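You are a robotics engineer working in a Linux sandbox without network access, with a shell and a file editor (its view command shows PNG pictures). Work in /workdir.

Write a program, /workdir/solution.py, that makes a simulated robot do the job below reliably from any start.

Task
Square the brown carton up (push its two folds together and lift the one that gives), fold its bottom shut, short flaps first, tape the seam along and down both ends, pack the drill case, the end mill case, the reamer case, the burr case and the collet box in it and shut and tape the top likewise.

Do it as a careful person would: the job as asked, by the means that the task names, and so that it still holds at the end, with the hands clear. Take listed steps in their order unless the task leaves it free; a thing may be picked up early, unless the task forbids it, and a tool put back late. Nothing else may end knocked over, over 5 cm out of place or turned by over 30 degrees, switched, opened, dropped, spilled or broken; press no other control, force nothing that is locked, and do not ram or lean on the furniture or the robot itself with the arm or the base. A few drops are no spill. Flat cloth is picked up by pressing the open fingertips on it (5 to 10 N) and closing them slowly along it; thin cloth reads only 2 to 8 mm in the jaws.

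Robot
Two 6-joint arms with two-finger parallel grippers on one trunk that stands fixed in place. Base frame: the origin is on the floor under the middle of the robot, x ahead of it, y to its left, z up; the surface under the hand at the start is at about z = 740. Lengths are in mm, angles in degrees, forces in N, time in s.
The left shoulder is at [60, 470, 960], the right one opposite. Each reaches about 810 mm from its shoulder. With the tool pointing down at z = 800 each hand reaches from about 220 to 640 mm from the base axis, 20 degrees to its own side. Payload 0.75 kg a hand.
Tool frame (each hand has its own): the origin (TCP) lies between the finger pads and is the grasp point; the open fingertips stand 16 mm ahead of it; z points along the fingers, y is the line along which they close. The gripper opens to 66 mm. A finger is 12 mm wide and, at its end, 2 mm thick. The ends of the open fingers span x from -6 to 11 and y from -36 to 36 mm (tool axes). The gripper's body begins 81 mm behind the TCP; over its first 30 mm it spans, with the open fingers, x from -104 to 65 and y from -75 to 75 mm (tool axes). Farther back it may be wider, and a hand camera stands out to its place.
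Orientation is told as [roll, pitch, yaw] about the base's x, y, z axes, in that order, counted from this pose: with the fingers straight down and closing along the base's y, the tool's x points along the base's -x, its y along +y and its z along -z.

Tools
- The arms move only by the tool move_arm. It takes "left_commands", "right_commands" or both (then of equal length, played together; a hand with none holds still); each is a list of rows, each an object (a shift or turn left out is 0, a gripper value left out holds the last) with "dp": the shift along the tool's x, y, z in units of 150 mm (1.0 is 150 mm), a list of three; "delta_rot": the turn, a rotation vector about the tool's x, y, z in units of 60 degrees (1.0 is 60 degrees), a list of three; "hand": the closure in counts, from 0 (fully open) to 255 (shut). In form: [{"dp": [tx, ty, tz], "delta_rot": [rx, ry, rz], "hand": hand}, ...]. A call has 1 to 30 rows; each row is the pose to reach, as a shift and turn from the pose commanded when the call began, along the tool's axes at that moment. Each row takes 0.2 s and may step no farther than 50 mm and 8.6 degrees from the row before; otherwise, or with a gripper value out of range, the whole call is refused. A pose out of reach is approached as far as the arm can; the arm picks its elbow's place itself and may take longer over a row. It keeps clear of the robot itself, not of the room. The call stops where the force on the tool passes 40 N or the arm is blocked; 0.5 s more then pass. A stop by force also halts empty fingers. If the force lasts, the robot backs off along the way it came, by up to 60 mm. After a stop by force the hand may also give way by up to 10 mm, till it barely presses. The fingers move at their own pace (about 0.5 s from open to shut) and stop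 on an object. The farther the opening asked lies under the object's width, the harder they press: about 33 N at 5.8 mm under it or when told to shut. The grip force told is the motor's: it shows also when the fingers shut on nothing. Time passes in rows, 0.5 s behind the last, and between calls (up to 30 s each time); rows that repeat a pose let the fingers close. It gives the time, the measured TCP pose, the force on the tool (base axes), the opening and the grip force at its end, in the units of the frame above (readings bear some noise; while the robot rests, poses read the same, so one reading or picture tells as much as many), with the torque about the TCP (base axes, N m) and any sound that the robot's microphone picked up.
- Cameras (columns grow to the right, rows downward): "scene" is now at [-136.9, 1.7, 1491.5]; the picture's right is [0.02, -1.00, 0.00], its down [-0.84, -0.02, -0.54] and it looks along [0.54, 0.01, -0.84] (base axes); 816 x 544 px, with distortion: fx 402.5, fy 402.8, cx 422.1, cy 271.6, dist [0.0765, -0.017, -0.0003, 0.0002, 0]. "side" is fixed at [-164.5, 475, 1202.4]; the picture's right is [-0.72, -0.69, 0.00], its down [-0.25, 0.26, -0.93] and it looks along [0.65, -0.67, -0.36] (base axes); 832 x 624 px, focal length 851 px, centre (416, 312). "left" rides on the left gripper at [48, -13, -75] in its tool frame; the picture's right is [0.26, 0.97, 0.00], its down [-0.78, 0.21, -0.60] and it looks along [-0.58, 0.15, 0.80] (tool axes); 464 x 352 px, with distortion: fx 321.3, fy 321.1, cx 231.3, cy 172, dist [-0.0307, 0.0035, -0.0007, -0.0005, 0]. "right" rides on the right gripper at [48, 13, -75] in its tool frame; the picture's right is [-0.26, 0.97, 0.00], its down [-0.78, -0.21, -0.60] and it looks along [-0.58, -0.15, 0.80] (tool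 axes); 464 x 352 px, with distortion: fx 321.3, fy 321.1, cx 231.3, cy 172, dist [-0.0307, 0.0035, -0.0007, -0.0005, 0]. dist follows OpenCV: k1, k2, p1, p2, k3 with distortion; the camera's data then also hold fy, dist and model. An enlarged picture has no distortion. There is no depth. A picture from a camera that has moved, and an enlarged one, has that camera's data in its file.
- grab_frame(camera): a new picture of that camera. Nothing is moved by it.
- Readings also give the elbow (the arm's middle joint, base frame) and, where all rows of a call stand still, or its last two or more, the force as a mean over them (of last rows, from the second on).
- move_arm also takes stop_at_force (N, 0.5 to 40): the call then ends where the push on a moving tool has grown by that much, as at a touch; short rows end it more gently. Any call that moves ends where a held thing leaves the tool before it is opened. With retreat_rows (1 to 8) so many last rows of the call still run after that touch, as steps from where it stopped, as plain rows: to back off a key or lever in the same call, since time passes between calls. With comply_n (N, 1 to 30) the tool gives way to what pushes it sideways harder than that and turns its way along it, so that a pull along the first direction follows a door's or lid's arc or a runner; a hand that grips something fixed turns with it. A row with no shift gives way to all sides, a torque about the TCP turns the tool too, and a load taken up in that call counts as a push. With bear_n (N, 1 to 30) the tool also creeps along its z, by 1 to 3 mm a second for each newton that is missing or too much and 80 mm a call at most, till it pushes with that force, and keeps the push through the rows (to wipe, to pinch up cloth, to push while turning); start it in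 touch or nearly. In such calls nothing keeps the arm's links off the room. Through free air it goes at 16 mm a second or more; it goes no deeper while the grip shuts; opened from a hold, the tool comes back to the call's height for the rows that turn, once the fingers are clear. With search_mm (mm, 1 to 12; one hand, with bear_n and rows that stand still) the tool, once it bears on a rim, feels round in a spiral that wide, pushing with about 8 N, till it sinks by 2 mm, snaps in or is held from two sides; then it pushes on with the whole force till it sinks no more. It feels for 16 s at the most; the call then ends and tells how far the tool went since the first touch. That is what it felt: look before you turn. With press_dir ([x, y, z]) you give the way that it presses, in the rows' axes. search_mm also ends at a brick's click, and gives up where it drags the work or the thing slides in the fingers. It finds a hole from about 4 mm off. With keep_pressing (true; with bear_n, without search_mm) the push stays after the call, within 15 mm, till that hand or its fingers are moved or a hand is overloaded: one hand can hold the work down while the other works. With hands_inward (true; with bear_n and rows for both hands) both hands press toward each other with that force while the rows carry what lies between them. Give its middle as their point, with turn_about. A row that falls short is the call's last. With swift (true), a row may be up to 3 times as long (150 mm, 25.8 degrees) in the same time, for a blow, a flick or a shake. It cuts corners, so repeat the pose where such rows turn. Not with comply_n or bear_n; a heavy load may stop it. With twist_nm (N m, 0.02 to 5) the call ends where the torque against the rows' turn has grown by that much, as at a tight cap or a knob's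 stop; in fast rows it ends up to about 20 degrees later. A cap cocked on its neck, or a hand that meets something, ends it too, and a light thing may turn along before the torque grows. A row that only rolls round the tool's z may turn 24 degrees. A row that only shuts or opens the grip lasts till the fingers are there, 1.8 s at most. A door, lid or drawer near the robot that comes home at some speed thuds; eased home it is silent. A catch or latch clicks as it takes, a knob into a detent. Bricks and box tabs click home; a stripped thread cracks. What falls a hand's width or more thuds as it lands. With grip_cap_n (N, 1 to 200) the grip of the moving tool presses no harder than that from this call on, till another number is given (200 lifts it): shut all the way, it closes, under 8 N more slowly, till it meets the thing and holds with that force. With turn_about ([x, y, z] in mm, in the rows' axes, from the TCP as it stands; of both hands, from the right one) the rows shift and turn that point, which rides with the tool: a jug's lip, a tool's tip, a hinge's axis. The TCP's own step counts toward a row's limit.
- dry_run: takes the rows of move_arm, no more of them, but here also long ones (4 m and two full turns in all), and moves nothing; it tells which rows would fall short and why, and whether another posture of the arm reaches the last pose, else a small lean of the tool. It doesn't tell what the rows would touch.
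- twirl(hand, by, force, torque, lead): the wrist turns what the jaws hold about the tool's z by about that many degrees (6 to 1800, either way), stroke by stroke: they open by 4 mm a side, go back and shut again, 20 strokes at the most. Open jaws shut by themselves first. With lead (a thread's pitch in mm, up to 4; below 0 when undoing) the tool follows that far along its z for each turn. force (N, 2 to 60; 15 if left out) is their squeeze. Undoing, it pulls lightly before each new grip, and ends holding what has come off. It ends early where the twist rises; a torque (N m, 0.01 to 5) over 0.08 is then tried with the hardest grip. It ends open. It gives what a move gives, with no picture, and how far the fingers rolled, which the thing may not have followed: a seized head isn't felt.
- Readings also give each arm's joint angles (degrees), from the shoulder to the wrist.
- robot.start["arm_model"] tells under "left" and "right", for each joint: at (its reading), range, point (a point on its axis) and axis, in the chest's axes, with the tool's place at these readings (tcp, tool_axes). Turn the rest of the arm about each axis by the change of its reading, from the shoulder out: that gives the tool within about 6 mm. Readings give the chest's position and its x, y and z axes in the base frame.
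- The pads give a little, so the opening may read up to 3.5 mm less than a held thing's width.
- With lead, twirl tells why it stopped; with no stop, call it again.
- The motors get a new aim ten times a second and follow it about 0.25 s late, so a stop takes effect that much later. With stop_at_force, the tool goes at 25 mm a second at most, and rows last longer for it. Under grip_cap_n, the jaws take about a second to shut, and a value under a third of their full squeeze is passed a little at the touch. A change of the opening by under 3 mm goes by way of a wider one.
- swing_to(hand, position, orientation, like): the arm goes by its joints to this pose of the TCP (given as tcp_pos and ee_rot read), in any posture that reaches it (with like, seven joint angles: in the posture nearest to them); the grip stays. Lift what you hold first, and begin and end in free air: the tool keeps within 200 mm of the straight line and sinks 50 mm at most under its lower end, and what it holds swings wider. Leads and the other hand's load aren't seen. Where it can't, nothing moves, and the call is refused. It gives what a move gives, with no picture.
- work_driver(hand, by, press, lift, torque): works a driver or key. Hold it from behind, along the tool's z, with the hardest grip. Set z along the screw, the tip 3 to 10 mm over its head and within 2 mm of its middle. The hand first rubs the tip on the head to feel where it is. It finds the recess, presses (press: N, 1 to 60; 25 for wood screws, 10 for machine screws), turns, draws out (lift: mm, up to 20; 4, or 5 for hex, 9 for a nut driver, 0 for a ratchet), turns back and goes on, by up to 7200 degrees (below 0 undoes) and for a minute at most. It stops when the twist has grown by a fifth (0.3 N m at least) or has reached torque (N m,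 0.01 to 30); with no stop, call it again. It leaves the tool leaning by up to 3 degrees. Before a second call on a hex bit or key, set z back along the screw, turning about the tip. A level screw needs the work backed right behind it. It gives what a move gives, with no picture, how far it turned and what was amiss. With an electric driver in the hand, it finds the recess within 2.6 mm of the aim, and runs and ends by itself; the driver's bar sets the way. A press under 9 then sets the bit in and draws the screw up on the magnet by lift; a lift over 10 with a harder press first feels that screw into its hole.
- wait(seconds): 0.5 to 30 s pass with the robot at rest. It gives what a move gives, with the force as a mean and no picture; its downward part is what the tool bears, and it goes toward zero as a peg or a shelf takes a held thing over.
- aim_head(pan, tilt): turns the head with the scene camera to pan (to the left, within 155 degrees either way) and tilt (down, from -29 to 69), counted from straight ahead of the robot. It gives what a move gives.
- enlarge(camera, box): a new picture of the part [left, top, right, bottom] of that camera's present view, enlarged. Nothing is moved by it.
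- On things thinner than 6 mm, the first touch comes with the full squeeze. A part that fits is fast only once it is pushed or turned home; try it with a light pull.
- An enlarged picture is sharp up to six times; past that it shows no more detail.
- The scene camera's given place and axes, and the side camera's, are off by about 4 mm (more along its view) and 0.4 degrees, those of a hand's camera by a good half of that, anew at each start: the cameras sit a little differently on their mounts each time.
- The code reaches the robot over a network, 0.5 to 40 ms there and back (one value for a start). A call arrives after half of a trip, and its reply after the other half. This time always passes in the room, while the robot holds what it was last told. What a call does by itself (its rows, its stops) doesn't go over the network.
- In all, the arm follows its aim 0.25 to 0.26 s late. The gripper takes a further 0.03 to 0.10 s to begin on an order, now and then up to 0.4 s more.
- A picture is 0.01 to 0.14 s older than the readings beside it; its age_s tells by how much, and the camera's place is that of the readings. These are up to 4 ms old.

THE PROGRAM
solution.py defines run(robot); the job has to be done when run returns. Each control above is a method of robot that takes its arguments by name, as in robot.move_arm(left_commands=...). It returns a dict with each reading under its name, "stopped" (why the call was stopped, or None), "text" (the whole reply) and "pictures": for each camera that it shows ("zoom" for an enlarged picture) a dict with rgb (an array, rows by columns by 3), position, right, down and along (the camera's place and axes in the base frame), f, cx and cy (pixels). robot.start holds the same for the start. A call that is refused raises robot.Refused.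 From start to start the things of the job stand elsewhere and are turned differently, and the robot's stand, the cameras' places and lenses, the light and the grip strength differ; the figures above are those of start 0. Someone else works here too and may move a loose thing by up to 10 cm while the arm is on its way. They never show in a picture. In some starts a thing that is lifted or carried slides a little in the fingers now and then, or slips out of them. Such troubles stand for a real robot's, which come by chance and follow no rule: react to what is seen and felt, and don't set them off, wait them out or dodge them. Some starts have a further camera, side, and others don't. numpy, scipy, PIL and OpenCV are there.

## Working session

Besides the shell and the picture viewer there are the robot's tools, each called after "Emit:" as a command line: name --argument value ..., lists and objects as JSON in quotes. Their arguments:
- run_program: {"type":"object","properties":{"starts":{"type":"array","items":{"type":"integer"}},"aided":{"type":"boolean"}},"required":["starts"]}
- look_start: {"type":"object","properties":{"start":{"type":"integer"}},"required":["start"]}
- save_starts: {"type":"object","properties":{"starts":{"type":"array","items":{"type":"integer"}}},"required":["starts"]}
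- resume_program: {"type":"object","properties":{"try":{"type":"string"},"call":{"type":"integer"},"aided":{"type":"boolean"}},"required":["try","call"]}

Start 0 reads:
clock: 0.0
left_tcp_pos: [349.3, 45.8, 1029.5]
left_ee_rot: [0.9, 0.6, -0.3]
left_ft_force: [0.0, -0.3, 0.4]
left_torque: [-0.03, 0.0, -0.02]
left_gripper_width: 66.0
left_gripper_force: 0.1
left_joint angles: [55.7, 35.6, 0.0, 42.8, 0.0, 102.6, 55.3]
left_elbow: [186.5, 286.3, 1168.1]
right_tcp_pos: [431.3, -285.8, 1010.0]
right_ee_rot: [-0.3, 0.8, 0.2]
right_ft_force: [-0.4, -0.4, 0.2]
right_torque: [0.02, -0.01, -0.05]
right_gripper_width: 66.1
right_gripper_force: 0.1
right_joint angles: [26.4, 11.7, 0.0, 84.4, 0.1, 84.7, 26.1]
right_elbow: [167.3, -417.2, 1240.9]
chest position: [0.1, 0.1, 960.1]
chest axes: [[1.0, 0.0, 0.0], [0.0, 1.0, 0.0], [0.0, 0.0, 1.0]]
head pan, tilt: [1.4, 57.5]
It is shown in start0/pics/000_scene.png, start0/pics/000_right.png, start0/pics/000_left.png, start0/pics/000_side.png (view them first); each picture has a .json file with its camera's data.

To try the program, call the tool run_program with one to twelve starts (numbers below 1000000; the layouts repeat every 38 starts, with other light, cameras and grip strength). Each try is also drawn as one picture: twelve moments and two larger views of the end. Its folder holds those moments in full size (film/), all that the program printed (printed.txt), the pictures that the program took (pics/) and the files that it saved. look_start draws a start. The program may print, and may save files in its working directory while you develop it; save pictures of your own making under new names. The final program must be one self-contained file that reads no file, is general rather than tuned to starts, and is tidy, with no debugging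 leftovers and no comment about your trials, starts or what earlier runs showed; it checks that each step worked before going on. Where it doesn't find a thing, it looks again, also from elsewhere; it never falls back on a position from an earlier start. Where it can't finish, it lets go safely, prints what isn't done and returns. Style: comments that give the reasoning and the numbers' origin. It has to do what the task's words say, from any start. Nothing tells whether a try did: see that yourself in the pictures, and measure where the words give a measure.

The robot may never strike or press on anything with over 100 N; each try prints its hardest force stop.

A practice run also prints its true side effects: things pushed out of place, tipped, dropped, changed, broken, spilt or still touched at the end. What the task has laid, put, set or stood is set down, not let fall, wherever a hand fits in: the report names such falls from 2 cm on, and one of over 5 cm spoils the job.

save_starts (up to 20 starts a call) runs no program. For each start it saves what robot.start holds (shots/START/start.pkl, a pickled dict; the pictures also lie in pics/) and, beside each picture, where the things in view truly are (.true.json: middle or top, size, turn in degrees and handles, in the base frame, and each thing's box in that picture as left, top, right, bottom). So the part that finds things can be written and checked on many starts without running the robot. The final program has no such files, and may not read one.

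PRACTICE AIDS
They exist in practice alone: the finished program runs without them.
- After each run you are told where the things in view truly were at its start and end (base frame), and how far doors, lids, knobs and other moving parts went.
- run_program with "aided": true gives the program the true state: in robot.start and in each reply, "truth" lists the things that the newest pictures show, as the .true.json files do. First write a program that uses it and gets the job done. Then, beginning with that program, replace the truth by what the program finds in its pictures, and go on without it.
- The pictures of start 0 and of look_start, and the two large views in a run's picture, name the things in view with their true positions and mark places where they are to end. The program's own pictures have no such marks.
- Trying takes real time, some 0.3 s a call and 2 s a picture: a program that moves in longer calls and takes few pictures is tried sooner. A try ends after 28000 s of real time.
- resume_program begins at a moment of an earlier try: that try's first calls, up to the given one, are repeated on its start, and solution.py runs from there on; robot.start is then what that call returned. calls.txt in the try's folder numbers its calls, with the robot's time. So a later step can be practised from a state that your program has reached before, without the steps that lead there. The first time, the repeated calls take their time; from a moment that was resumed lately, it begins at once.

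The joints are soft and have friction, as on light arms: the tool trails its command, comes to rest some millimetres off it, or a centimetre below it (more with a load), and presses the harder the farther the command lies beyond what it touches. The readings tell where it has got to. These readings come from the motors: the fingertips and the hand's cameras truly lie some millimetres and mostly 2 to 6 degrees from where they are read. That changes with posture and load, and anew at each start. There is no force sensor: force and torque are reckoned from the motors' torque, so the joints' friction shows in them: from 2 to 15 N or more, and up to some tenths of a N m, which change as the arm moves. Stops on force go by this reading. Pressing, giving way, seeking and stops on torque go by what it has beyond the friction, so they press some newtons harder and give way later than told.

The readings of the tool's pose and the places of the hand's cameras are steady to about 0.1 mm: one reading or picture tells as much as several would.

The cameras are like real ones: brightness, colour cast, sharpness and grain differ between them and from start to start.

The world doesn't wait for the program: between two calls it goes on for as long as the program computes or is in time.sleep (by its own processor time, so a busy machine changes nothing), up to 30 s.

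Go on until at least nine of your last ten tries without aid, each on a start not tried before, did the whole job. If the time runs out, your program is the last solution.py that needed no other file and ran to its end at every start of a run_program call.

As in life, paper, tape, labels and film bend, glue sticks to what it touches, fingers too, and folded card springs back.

```bash
cd /workdir; ls -laR . | head -50; nproc; free -g; python3 -V; pip list 2>/dev/null
```

```text
.:
total 16
drwxr-xr-x  4 agent agent 4096 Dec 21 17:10 .
drwxr-xr-x 22 root  root  4096 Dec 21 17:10 ..
drwxr-xr-x  2 agent agent 4096 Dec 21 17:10 pics
drwxr-xr-x  3 agent agent 4096 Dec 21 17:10 start0

./pics:
total 8
drwxr-xr-x 2 agent agent 4096 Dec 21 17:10 .
drwxr-xr-x 4 agent agent 4096 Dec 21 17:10 ..

./start0:
total 12
drwxr-xr-x 3 agent agent 4096 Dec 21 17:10 .
drwxr-xr-x 4 agent agent 4096 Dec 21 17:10 ..
drwxr-xr-x 2 agent agent 4096 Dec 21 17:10 pics

./start0/pics:
total 1560
drwxr-xr-x 2 agent agent   4096 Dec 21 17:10 .
drwxr-xr-x 3 agent agent   4096 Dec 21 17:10 ..
-rw-r--r-- 1 agent agent    274 Jan  1  1970 000_left.json
-rw-r--r-- 1 agent agent 196708 Jan  1  1970 000_left.png
-rw-r--r-- 1 agent agent    278 Jan  1  1970 000_right.json
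-rw-r--r-- 1 agent agent 209511 Jan  1  1970 000_right.png
-rw-r--r-- 1 agent agent    273 Jan  1  1970 000_scene.json
-rw-r--r-- 1 agent agent 517399 Jan  1  1970 000_scene.png
-rw-r--r-- 1 agent agent    196 Jan  1  1970 000_side.json
-rw-r--r-- 1 agent agent 636002 Jan  1  1970 000_side.png
2
               total        used        free      shared  buff/cache   available
Mem:               3           0           3           0           0           3
Swap:              0           0           0
Python 3.13.15
```

View /workdir/start0/pics/000_scene.png

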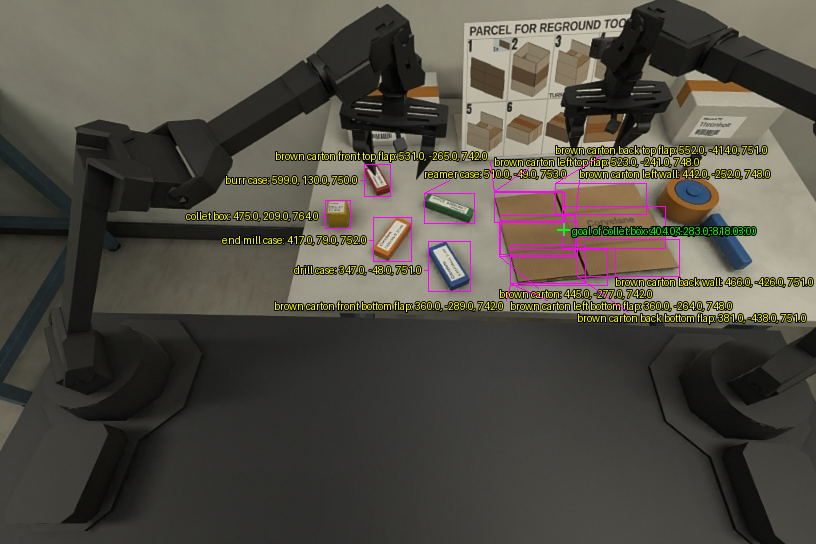

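View /workdir/start0/pics/000_side.png

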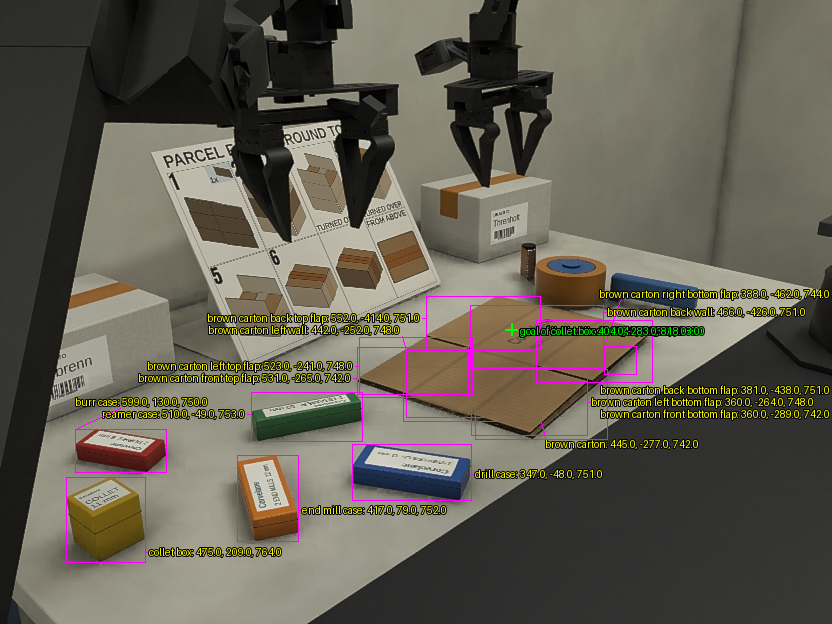

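View /workdir/start0/pics/000_left.png

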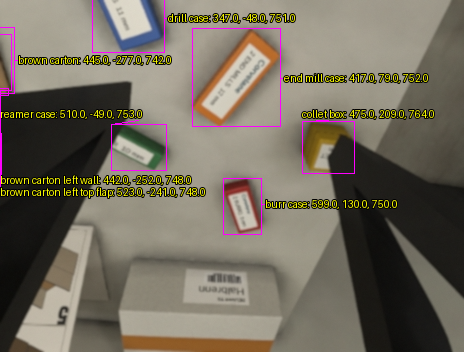

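View /workdir/start0/pics/000_right.png

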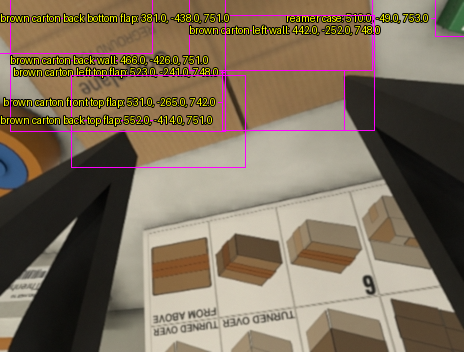

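Emit:
save_starts --starts '[0,1,2,3,4,5,6,7,8,9,10,11,12,13,14,15,16,17,18,19]'

```text
shots/0: start.pkl, pics/000_scene.true.json, pics/000_right.true.json, pics/000_left.true.json, pics/000_side.true.json
shots/1: start.pkl, pics/000_scene.true.json, pics/000_right.true.json, pics/000_left.true.json, pics/000_side.true.json
shots/2: start.pkl, pics/000_scene.true.json, pics/000_right.true.json, pics/000_left.true.json, pics/000_side.true.json
shots/3: start.pkl, pics/000_scene.true.json, pics/000_right.true.json, pics/000_left.true.json, pics/000_side.true.json
shots/4: start.pkl, pics/000_scene.true.json, pics/000_right.true.json, pics/000_left.true.json, pics/000_side.true.json
shots/5: start.pkl, pics/000_scene.true.json, pics/000_right.true.json, pics/000_left.true.json, pics/000_side.true.json
shots/6: start.pkl, pics/000_scene.true.json, pics/000_right.true.json, pics/000_left.true.json, pics/000_side.true.json
shots/7: start.pkl, pics/000_scene.true.json, pics/000_right.true.json, pics/000_left.true.json, pics/000_side.true.json
shots/8: start.pkl, pics/000_scene.true.json, pics/000_right.true.json, pics/000_left.true.json, pics/000_side.true.json
shots/9: start.pkl, pics/000_scene.true.json, pics/000_right.true.json, pics/000_left.true.json, pics/000_side.true.json
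shots/10: start.pkl, pics/000_scene.true.json, pics/000_right.true.json, pics/000_left.true.json, pics/000_side.true.json
shots/11: start.pkl, pics/000_scene.true.json, pics/000_right.true.json, pics/000_left.true.json, pics/000_side.true.json
shots/12: start.pkl, pics/000_scene.true.json, pics/000_right.true.json, pics/000_left.true.json, pics/000_side.true.json
shots/13: start.pkl, pics/000_scene.true.json, pics/000_right.true.json, pics/000_left.true.json, pics/000_side.true.json
shots/14: start.pkl, pics/000_scene.true.json, pics/000_right.true.json, pics/000_left.true.json, pics/000_side.true.json
shots/15: start.pkl, pics/000_scene.true.json, pics/000_right.true.json, pics/000_left.true.json, pics/000_side.true.json
shots/16: start.pkl, pics/000_scene.true.json, pics/000_right.true.json, pics/000_left.true.json, pics/000_side.true.json
shots/17: start.pkl, pics/000_scene.true.json, pics/000_right.true.json, pics/000_left.true.json, pics/000_side.true.json
shots/18: start.pkl, pics/000_scene.true.json, pics/000_right.true.json, pics/000_left.true.json, pics/000_side.true.json
shots/19: start.pkl, pics/000_scene.true.json, pics/000_right.true.json, pics/000_left.true.json, pics/000_side.true.json
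```

```bash
cd /workdir; cat start0/pics/*.json; python3 -c "
import numpy, scipy, cv2, PIL; print(numpy.__version__, scipy.__version__, cv2.__version__, PIL.__version__)
import pkgutil; print([m.name for m in pkgutil.iter_modules() if 'site-packages' in str(m.module_finder)])"; df -h /workdir
```

```text
{"position": [302.0, 32.0, 1105.2], "right": [-0.2494, 0.9682, 0.0187], "down": [0.7835, 0.1904, 0.5915], "along": [0.5691, 0.1622, -0.806], "f": 321.3, "cx": 231.3, "cy": 172.0, "fy": 321.1, "dist": [-0.0307, 0.0035, -0.0007, -0.0005, 0], "model": "radial", "age_s": 0.119}{"position": [384.4, -272.6, 1085.1], "right": [0.2539, 0.9672, -0.0081], "down": [0.7844, -0.2009, 0.5868], "along": [0.5659, -0.1553, -0.8097], "f": 321.3, "cx": 231.3, "cy": 172.0, "fy": 321.1, "dist": [-0.0307, 0.0035, -0.0007, -0.0005, 0], "model": "radial", "age_s": 0.13}{"position": [-136.9, 1.7, 1491.5], "right": [0.0245, -0.9997, 0.0], "down": [-0.8432, -0.0206, -0.5372], "along": [0.5371, 0.0131, -0.8434], "f": 402.5, "cx": 422.1, "cy": 271.6, "fy": 402.8, "dist": [0.0765, -0.017, -0.0003, 0.0002, 0], "model": "radial", "age_s": 0.139}{"position": [-164.5, 475.0, 1202.4], "right": [-0.7228, -0.6911, 0.0], "down": [-0.2482, 0.2596, -0.9333], "along": [0.645, -0.6746, -0.3591], "f": 850.9, "cx": 416.0, "cy": 312.0, "age_s": 0.13}2.3.5 1.16.1 4.12.0 12.3.0
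['OpenGL', 'PIL', 'absl', 'etils', 'fsspec', 'glfw', 'importlib_resources', 'mujoco', 'numpy', 'scipy', 'typing_extensions', 'zipp']
Filesystem      Size  Used Avail Use% Mounted on
/dev/vda        252G  1.5G   80G   2% /
```

Emit:
save_starts --starts '[20,21,22,23,24,25,26,27,28,29,30,31,32,33,34,35,36,37]'

```text
shots/20: start.pkl, pics/000_scene.true.json, pics/000_right.true.json, pics/000_left.true.json, pics/000_side.true.json
shots/21: start.pkl, pics/000_scene.true.json, pics/000_right.true.json, pics/000_left.true.json, pics/000_side.true.json
shots/22: start.pkl, pics/000_scene.true.json, pics/000_right.true.json, pics/000_left.true.json, pics/000_side.true.json
shots/23: start.pkl, pics/000_scene.true.json, pics/000_right.true.json, pics/000_left.true.json, pics/000_side.true.json
shots/24: start.pkl, pics/000_scene.true.json, pics/000_right.true.json, pics/000_left.true.json, pics/000_side.true.json
shots/25: start.pkl, pics/000_scene.true.json, pics/000_right.true.json, pics/000_left.true.json, pics/000_side.true.json
shots/26: start.pkl, pics/000_scene.true.json, pics/000_right.true.json, pics/000_left.true.json, pics/000_side.true.json
shots/27: start.pkl, pics/000_scene.true.json, pics/000_right.true.json, pics/000_left.true.json, pics/000_side.true.json
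shots/28: start.pkl, pics/000_scene.true.json, pics/000_right.true.json, pics/000_left.true.json, pics/000_side.true.json
shots/29: start.pkl, pics/000_scene.true.json, pics/000_right.true.json, pics/000_left.true.json, pics/000_side.true.json
shots/30: start.pkl, pics/000_scene.true.json, pics/000_right.true.json, pics/000_left.true.json, pics/000_side.true.json
shots/31: start.pkl, pics/000_scene.true.json, pics/000_right.true.json, pics/000_left.true.json, pics/000_side.true.json
shots/32: start.pkl, pics/000_scene.true.json, pics/000_right.true.json, pics/000_left.true.json, pics/000_side.true.json
shots/33: start.pkl, pics/000_scene.true.json, pics/000_right.true.json, pics/000_left.true.json, pics/000_side.true.json
shots/34: start.pkl, pics/000_scene.true.json, pics/000_right.true.json, pics/000_left.true.json, pics/000_side.true.json
shots/35: start.pkl, pics/000_scene.true.json, pics/000_right.true.json, pics/000_left.true.json, pics/000_side.true.json
shots/36: start.pkl, pics/000_scene.true.json, pics/000_right.true.json, pics/000_left.true.json, pics/000_side.true.json
shots/37: start.pkl, pics/000_scene.true.json, pics/000_right.true.json, pics/000_left.true.json, pics/000_side.true.json
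```

```bash
cd /workdir; ls shots/0 shots/0/pics; cat shots/0/pics/000_scene.true.json; python3 -c "
import pickle
d=pickle.load(open('shots/0/start.pkl','rb'))
for k,v in d.items():
    if k!='pictures': print(k,':',v)
    else:
        for c,p in v.items(): print(c,{a:(b if a!='rgb' else b.shape) for a,b in p.items()})
"
```

```text
shots/0:
pics
start.pkl

shots/0/pics:
000_left.json
000_left.png
000_left.true.json
000_right.json
000_right.png
000_right.true.json
000_scene.json
000_scene.png
000_scene.true.json
000_side.json
000_side.png
000_side.true.json
{"time_s": 0.0, "things": [{"name": "brown carton", "centre": [445.0, -277.0, 742.0], "size": [200.0, 96.0, 4.0], "yaw": -82.0, "tilt": 0, "foot_top_z": [740.0, 743.0], "box": [499, 221, 577, 256]}, {"name": "drill case", "centre": [347.0, -48.0, 751.0], "size": [110.0, 45.0, 22.0], "yaw": 27.0, "tilt": 0, "foot_top_z": [740.0, 762.0], "box": [428, 241, 470, 291]}, {"name": "brown carton inside", "top": [404.0, -283.0, 818.0], "size": [188.0, 138.0], "yaw": -82.0}, {"name": "end mill case", "centre": [417.0, 79.0, 752.0], "size": [105.0, 40.0, 24.0], "yaw": -27.0, "tilt": 0, "foot_top_z": [740.0, 764.0], "box": [373, 217, 411, 261]}, {"name": "reamer case", "centre": [510.0, -49.0, 753.0], "size": [120.0, 26.0, 26.0], "yaw": 66.0, "tilt": 0, "foot_top_z": [740.0, 766.0], "box": [424, 193, 474, 223]}, {"name": "burr case", "centre": [599.0, 130.0, 750.0], "size": [85.0, 36.0, 20.0], "yaw": 26.0, "tilt": 0, "foot_top_z": [740.0, 760.0], "box": [364, 164, 390, 196]}, {"name": "collet box", "centre": [475.0, 209.0, 764.0], "size": [45.0, 45.0, 48.0], "yaw": -87.0, "tilt": 0, "foot_top_z": [740.0, 788.0], "box": [325, 200, 350, 228]}, {"name": "brown carton left wall", "centre": [442.0, -252.0, 748.0], "moves": "turns",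 "axis": [-0.99, -0.14, 0.0], "pivot": [452.0, -327.0, 749.0], "now": 2.0, "shut_open": [90.0, 0.0], "box": [500, 215, 575, 254]}, {"name": "brown carton left bottom flap", "centre": [360.0, -264.0, 748.0], "handles": [[334.0, -292.0, 749.0]], "moves": "turns", "axis": [0.14, -0.99, 0.03], "pivot": [398.0, -258.0, 748.0], "now": 0.0, "shut_open": [90.0, 0.0], "box": [510, 245, 585, 283]}, {"name": "brown carton front bottom flap", "centre": [360.0, -289.0, 742.0], "handles": [[326.0, -261.0, 742.0]], "moves": "turns", "axis": [-0.14, 0.99, 0.0], "pivot": [398.0, -284.0, 742.0], "now": 0.0, "shut_open": [90.0, 0.0], "box": [510, 249, 607, 285]}, {"name": "brown carton left top flap", "centre": [523.0, -241.0, 748.0], "handles": [[553.0, -237.0, 748.0]], "moves": "turns", "axis": [-0.14, 0.99, -0.03], "pivot": [486.0, -246.0, 748.0], "now": 0.0, "shut_open": [90.0, 0.0], "box": [494, 191, 562, 222]}, {"name": "brown carton front top flap", "centre": [531.0, -265.0, 742.0], "handles": [[560.0, -261.0, 742.0]], "moves": "turns", "axis": [0.14, -0.99, 0.0], "pivot": [493.0, -270.0, 742.0], "now": 0.0, "shut_open": [90.0, 0.0], "box": [494, 192, 564, 222]}, {"name": "brown carton back wall", "centre": [466.0, -426.0, 751.0], "moves": "turns", "axis": [-0.99, -0.14, 0.0], "pivot": [480.0, -525.0, 749.0], "now": 178.0, "shut_open": [90.0, 0.0], "box": [562, 206, 665, 248]}, {"name": "brown carton back bottom flap", "centre": [381.0, -438.0, 751.0], "handles": [[356.0, -474.0, 751.0]], "moves": "turns", "axis": [0.14, -0.99, 0.0], "pivot": [418.0, -432.0, 751.0], "now": 0.0, "shut_open": [90.0, 0.0], "box": [577, 239, 679, 276]}, {"name": "brown carton back top flap", "centre": [552.0, -414.0, 751.0], "handles": [[581.0, -409.0, 751.0]], "moves": "turns", "axis": [-0.14, 0.99, 0.0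], "pivot": [514.0, -419.0, 751.0], "now": 0.0, "shut_open": [90.0, 0.0], "box": [555, 183, 646, 214]}, {"name": "brown carton right bottom flap", "centre": [388.0, -462.0, 744.0], "handles": [[355.0, -442.0, 744.0]], "moves": "turns", "axis": [-0.14, 0.99, -0.03], "pivot": [426.0, -457.0, 744.0], "now": -0.0, "shut_open": [90.0, 0.0]}]}stopped : None
text : clock: 0.0
left_tcp_pos: [349.3, 45.8, 1029.5]
left_ee_rot: [0.9, 0.6, -0.3]
left_ft_force: [0.0, -0.3, 0.4]
left_torque: [-0.03, 0.0, -0.02]
left_gripper_width: 66.0
left_gripper_force: 0.1
left_joint angles: [55.7, 35.6, 0.0, 42.8, 0.0, 102.6, 55.3]
left_elbow: [186.5, 286.3, 1168.1]
right_tcp_pos: [431.3, -285.8, 1010.0]
right_ee_rot: [-0.3, 0.8, 0.2]
right_ft_force: [-0.4, -0.4, 0.2]
right_torque: [0.02, -0.01, -0.05]
right_gripper_width: 66.1
right_gripper_force: 0.1
right_joint angles: [26.4, 11.7, 0.0, 84.4, 0.1, 84.7, 26.1]
right_elbow: [167.3, -417.2, 1240.9]
chest position: [0.1, 0.1, 960.1]
chest axes: [[1.0, 0.0, 0.0], [0.0, 1.0, 0.0], [0.0, 0.0, 1.0]]
head pan, tilt: [1.4, 57.5]
clock : 0.0
left_tcp_pos : [349.3, 45.8, 1029.5]
left_ee_rot : [0.9, 0.6, -0.3]
left_ft_force : [0.0, -0.3, 0.4]
left_torque : [-0.03, 0.0, -0.02]
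left_gripper_width : 66.0
left_gripper_force : 0.1
left_joint angles : [55.7, 35.6, 0.0, 42.8, 0.0, 102.6, 55.3]
left_elbow : [186.5, 286.3, 1168.1]
right_tcp_pos : [431.3, -285.8, 1010.0]
right_ee_rot : [-0.3, 0.8, 0.2]
right_ft_force : [-0.4, -0.4, 0.2]
right_torque : [0.02, -0.01, -0.05]
right_gripper_width : 66.1
right_gripper_force : 0.1
right_joint angles : [26.4, 11.7, 0.0, 84.4, 0.1, 84.7, 26.1]
right_elbow : [167.3, -417.2, 1240.9]
chest position : [0.1, 0.1, 960.1]
chest axes : [[1.0, 0.0, 0.0], [0.0, 1.0, 0.0], [0.0, 0.0, 1.0]]
head pan, tilt : [1.4, 57.5]
scene {'position': array([-136.9,    1.7, 1491.5]), 'right': array([ 0.0245, -0.9997,  0.    ]), 'down': array([-0.8432, -0.0206, -0.5372]), 'along': array([ 0.5371,  0.0131, -0.8434]), 'f': 402.5, 'cx': 422.1, 'cy': 271.6, 'fy': 402.8, 'dist': array([ 0.0765, -0.017 , -0.0003,  0.0002,  0.    ]), 'model': 'radial', 'age_s': 0.139, 'rgb': (544, 816, 3)}
right {'position': array([ 384.4, -272.6, 1085.1]), 'right': array([ 0.2539,  0.9672, -0.0081]), 'down': array([ 0.7844, -0.2009,  0.5868]), 'along': array([ 0.5659, -0.1553, -0.8097]), 'f': 321.3, 'cx': 231.3, 'cy': 172.0, 'fy': 321.1, 'dist': array([-0.0307,  0.0035, -0.0007, -0.0005,  0.    ]), 'model': 'radial', 'age_s': 0.13, 'rgb': (352, 464, 3)}
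left {'position': array([ 302. ,   32. , 1105.2]), 'right': array([-0.2494,  0.9682,  0.0187]), 'down': array([0.7835, 0.1904, 0.5915]), 'along': array([ 0.5691,  0.1622, -0.806 ]), 'f': 321.3, 'cx': 231.3, 'cy': 172.0, 'fy': 321.1, 'dist': array([-0.0307,  0.0035, -0.0007, -0.0005,  0.    ]), 'model': 'radial', 'age_s': 0.119, 'rgb': (352, 464, 3)}
side {'position': array([-164.5,  475. , 1202.4]), 'right': array([-0.7228, -0.6911,  0.    ]), 'down': array([-0.2482,  0.2596, -0.9333]), 'along': array([ 0.645 , -0.6746, -0.3591]), 'f': 850.9, 'cx': 416.0, 'cy': 312.0, 'age_s': 0.13, 'rgb': (624, 832, 3)}
arm_model : {'left': {'at': [55.7, 35.62, 0.0, 42.82, 0.03, 102.65, 55.35], 'range': [[-175.0, 175.0], [-104.0, 70.0], [0.0, 0.0], [2.0, 178.0], [-175.0, 175.0], [-105.0, 126.0], [-175.0, 175.0]], 'point': [[60.0, 470.0, -48.0], [60.0, 470.0, 0.0], [60.0, 470.0, 0.0], [185.7, 285.7, 209.2], [296.1, 123.8, 249.3], [351.3, 42.8, 269.3], [350.2, 44.5, 164.6]], 'axis': [[0.0, 0.0, -1.0], [0.8261, 0.5635, 0.0], [0.0, 0.0, 0.0], [0.8261, 0.5635, 0.0], [-0.552, 0.8094, -0.2004], [0.8262, 0.5634, -0.0006], [0.0111, -0.0153, 0.9998]], 'slides': [False, False, False, False, False, False, False], 'tcp': [349.2, 45.9, 69.6], 'tool_axes': [[-0.9999, 0.0055, 0.0104], [0.0056, 0.9999, 0.0153], [-0.0103, 0.0153, -0.9998]]}, 'right': {'at': [26.36, 11.7, 0.0, 84.45, 0.06, 84.72, 26.14], 'range': [[-175.0, 175.0], [-104.0, 70.0], [0.0, 0.0], [2.0, 178.0], [-175.0, 175.0], [-105.0, 126.0], [-175.0, 175.0]], 'point': [[60.0, -470.0, -48.1], [60.0, -470.0, 0.0], [60.0, -470.0, 0.0], [166.8, -417.1, 281.7], [344.9, -328.8, 260.3], [434.0, -284.6, 249.5], [432.5, -285.2, 144.8]], 'axis': [[0.0, 0.0, 1.0], [-0.4441, 0.896, 0.0], [0.0, 0.0, 0.0], [-0.4441, 0.896, 0.0], [0.8908, 0.4415, -0.1072],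 [-0.444, 0.896, 0.0011], [-0.0141, -0.0058, -0.9999]], 'slides': [False, False, False, False, False, False, False], 'tcp': [431.3, -285.8, 49.8], 'tool_axes': [[-0.9999, -0.003, 0.0134], [-0.0031, 1.0, -0.0057], [-0.0133, -0.0058, -0.9999]]}}
```

```bash
cd /workdir; mkdir -p tools view; python3 -c "
from PIL import Image
import numpy as np
for part,rng in enumerate([range(0,20),range(20,38)]):
    W=Image.new('RGB',(4*520,5*330))
    for k,i in enumerate(rng):
        im=Image.open(f'shots/{i}/pics/000_scene.png').crop((270,0,816,345)).resize((520,330))
        W.paste(im,((k%4)*520,(k//4)*330))
    W.save(f'view/all{part}.png')
"
python3 -c "
import json,pickle
for i in range(38):
    t=json.load(open(f'shots/{i}/pics/000_scene.true.json'))['things']
    d={x['name']:x for x in t}
    s=pickle.load(open(f'shots/{i}/start.pkl','rb'))
    print(i,d['brown carton']['centre'],d['brown carton']['size'],d['brown carton']['yaw'],d['brown carton inside']['size'],d['brown carton inside']['top'],[ (n[:4],d[n]['centre'],d[n]['yaw']) for n in ['drill case','end mill case','reamer case','burr case','collet box'] if n in d], list(s['pictures']))
"
```

```text
0 [445.0, -277.0, 742.0] [200.0, 96.0, 4.0] -82.0 [188.0, 138.0] [404.0, -283.0, 818.0] [('dril', [347.0, -48.0, 751.0], 27.0), ('end ', [417.0, 79.0, 752.0], -27.0), ('ream', [510.0, -49.0, 753.0], 66.0), ('burr', [599.0, 130.0, 750.0], 26.0), ('coll', [475.0, 209.0, 764.0], -87.0)] ['scene', 'right', 'left', 'side']
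1 [460.0, -188.0, 742.0] [200.0, 96.0, 4.0] -76.0 [188.0, 138.0] [419.0, -199.0, 818.0] [('dril', [316.0, -6.0, 751.0], 39.0), ('end ', [331.0, 156.0, 752.0], 160.0), ('ream', [609.0, -37.0, 753.0], -107.0), ('burr', [479.0, 86.0, 750.0], 76.0), ('coll', [573.0, 118.0, 764.0], 172.0)] ['scene', 'right', 'left', 'side']
2 [346.0, -121.0, 742.0] [200.0, 96.0, 4.0] -39.0 [188.0, 138.0] [319.0, -153.0, 818.0] [('dril', [403.0, 314.0, 751.0], -107.0), ('end ', [349.0, 184.0, 752.0], 9.0), ('ream', [418.0, 69.0, 753.0], -48.0), ('burr', [589.0, 222.0, 750.0], -120.0), ('coll', [302.0, 80.0, 764.0], -85.0)] ['scene', 'right', 'left', 'side']
3 [435.0, -74.0, 742.0] [200.0, 96.0, 4.0] -83.0 [188.0, 138.0] [394.0, -80.0, 818.0] [('dril', [443.0, 242.0, 751.0], -17.0), ('end ', [648.0, 266.0, 752.0], 12.0), ('ream', [330.0, 166.0, 753.0], 176.0), ('burr', [357.0, 362.0, 750.0], 90.0), ('coll', [486.0, 162.0, 764.0], -6.0)] ['scene', 'right', 'left', 'side']
4 [389.0, -263.0, 742.0] [200.0, 96.0, 4.0] -84.0 [188.0, 138.0] [348.0, -268.0, 818.0] [('dril', [349.0, -57.0, 751.0], -40.0), ('end ', [398.0, 50.0, 752.0], 163.0), ('ream', [533.0, -36.0, 753.0], -38.0), ('burr', [344.0, 133.0, 750.0], -3.0), ('coll', [515.0, 60.0, 764.0], 113.0)] ['scene', 'right', 'left', 'side']
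5 [385.0, -185.0, 742.0] [200.0, 96.0, 4.0] -90.0 [188.0, 138.0] [343.0, -185.0, 818.0] [('dril', [345.0, 5.0, 751.0], 0.0), ('end ', [316.0, 162.0, 752.0], 98.0), ('ream', [591.0, -49.0, 753.0], 111.0), ('burr', [532.0, 224.0, 750.0], -44.0), ('coll', [395.0, 214.0, 764.0], -60.0)] ['scene', 'right', 'left', 'side']
6 [327.0, -155.0, 742.0] [200.0, 96.0, 4.0] -66.0 [188.0, 138.0] [289.0, -172.0, 818.0] [('dril', [352.0, 212.0, 751.0], -70.0), ('end ', [355.0, 33.0, 752.0], -140.0), ('ream', [587.0, -93.0, 753.0], 153.0), ('burr', [543.0, 42.0, 750.0], 145.0), ('coll', [450.0, 121.0, 764.0], -6.0)] ['scene', 'right', 'left', 'side']
7 [360.0, -145.0, 742.0] [200.0, 96.0, 4.0] -88.0 [188.0, 138.0] [318.0, -146.0, 818.0] [('dril', [458.0, 216.0, 751.0], 14.0), ('end ', [317.0, 180.0, 752.0], 82.0), ('ream', [515.0, 71.0, 753.0], -84.0), ('burr', [631.0, 80.0, 750.0], -41.0), ('coll', [612.0, 310.0, 764.0], -148.0)] ['scene', 'right', 'left', 'side']
8 [514.0, -201.0, 742.0] [200.0, 96.0, 4.0] -99.0 [188.0, 138.0] [472.0, -194.0, 818.0] [('dril', [285.0, -77.0, 751.0], 100.0), ('end ', [375.0, 50.0, 752.0], -85.0), ('ream', [413.0, -42.0, 753.0], -5.0), ('burr', [476.0, 41.0, 750.0], -136.0), ('coll', [578.0, 6.0, 764.0], -96.0)] ['scene', 'right', 'left', 'side']
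9 [379.0, -353.0, 742.0] [200.0, 96.0, 4.0] -15.0 [188.0, 138.0] [369.0, -394.0, 818.0] [('dril', [381.0, -153.0, 751.0], 15.0), ('end ', [363.0, -45.0, 752.0], -16.0), ('ream', [576.0, -154.0, 753.0], -114.0), ('burr', [456.0, 132.0, 750.0], 120.0), ('coll', [478.0, 7.0, 764.0], -91.0)] ['scene', 'right', 'left', 'side']
10 [471.0, -113.0, 742.0] [200.0, 96.0, 4.0] -91.0 [188.0, 138.0] [429.0, -112.0, 818.0] [('dril', [468.0, 66.0, 751.0], -168.0), ('end ', [513.0, 278.0, 752.0], 56.0), ('ream', [606.0, 50.0, 753.0], 117.0), ('burr', [622.0, 170.0, 750.0], -32.0), ('coll', [467.0, 159.0, 764.0], 161.0)] ['scene', 'right', 'left', 'side']
11 [358.0, -149.0, 742.0] [200.0, 96.0, 4.0] -89.0 [188.0, 138.0] [316.0, -150.0, 818.0] [('dril', [397.0, 59.0, 751.0], 83.0), ('end ', [397.0, 236.0, 752.0], 0.0), ('ream', [520.0, 131.0, 753.0], 36.0), ('burr', [654.0, 170.0, 750.0], 15.0), ('coll', [516.0, 266.0, 764.0], 139.0)] ['scene', 'right', 'left', 'side']
12 [361.0, -253.0, 742.0] [200.0, 96.0, 4.0] -76.0 [188.0, 138.0] [320.0, -263.0, 818.0] [('dril', [337.0, 134.0, 751.0], 165.0), ('end ', [420.0, 43.0, 752.0], -163.0), ('ream', [420.0, -83.0, 753.0], 34.0), ('burr', [546.0, -131.0, 750.0], 123.0), ('coll', [576.0, 10.0, 764.0], -116.0)] ['scene', 'right', 'left', 'side']
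13 [478.0, -107.0, 742.0] [200.0, 96.0, 4.0] -84.0 [188.0, 138.0] [437.0, -111.0, 818.0] [('dril', [403.0, 89.0, 751.0], 82.0), ('end ', [324.0, 167.0, 752.0], 100.0), ('ream', [610.0, 237.0, 753.0], 149.0), ('burr', [625.0, 97.0, 750.0], 157.0), ('coll', [530.0, 125.0, 764.0], -106.0)] ['scene', 'right', 'left', 'side']
14 [455.0, -245.0, 742.0] [200.0, 96.0, 4.0] -96.0 [188.0, 138.0] [413.0, -240.0, 818.0] [('dril', [406.0, 50.0, 751.0], 152.0), ('end ', [505.0, -48.0, 752.0], 89.0), ('ream', [535.0, 193.0, 753.0], 3.0), ('burr', [346.0, -102.0, 750.0], 171.0), ('coll', [589.0, 91.0, 764.0], 158.0)] ['scene', 'right', 'left', 'side']
15 [345.0, -305.0, 742.0] [200.0, 96.0, 4.0] -73.0 [188.0, 138.0] [304.0, -317.0, 818.0] [('dril', [347.0, -126.0, 751.0], -163.0), ('end ', [320.0, 48.0, 752.0], -90.0), ('ream', [494.0, -118.0, 753.0], -154.0), ('burr', [475.0, -22.0, 750.0], 175.0), ('coll', [421.0, 61.0, 764.0], 160.0)] ['scene', 'right', 'left', 'side']Traceback (most recent call last):
  File "<string>", line 7, in <module>
    print(i,d['brown carton']['centre'],d['brown carton']['size'],d['brown carton']['yaw'],d['brown carton inside']['size'],d['brown carton inside']['top'],[ (n[:4],d[n]['centre'],d[n]['yaw']) for n in ['drill case','end mill case','reamer case','burr case','collet box'] if n in d], list(s['pictures']))
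            ~^^^^^^^^^^^^^^^^
KeyError: 'brown carton'
```

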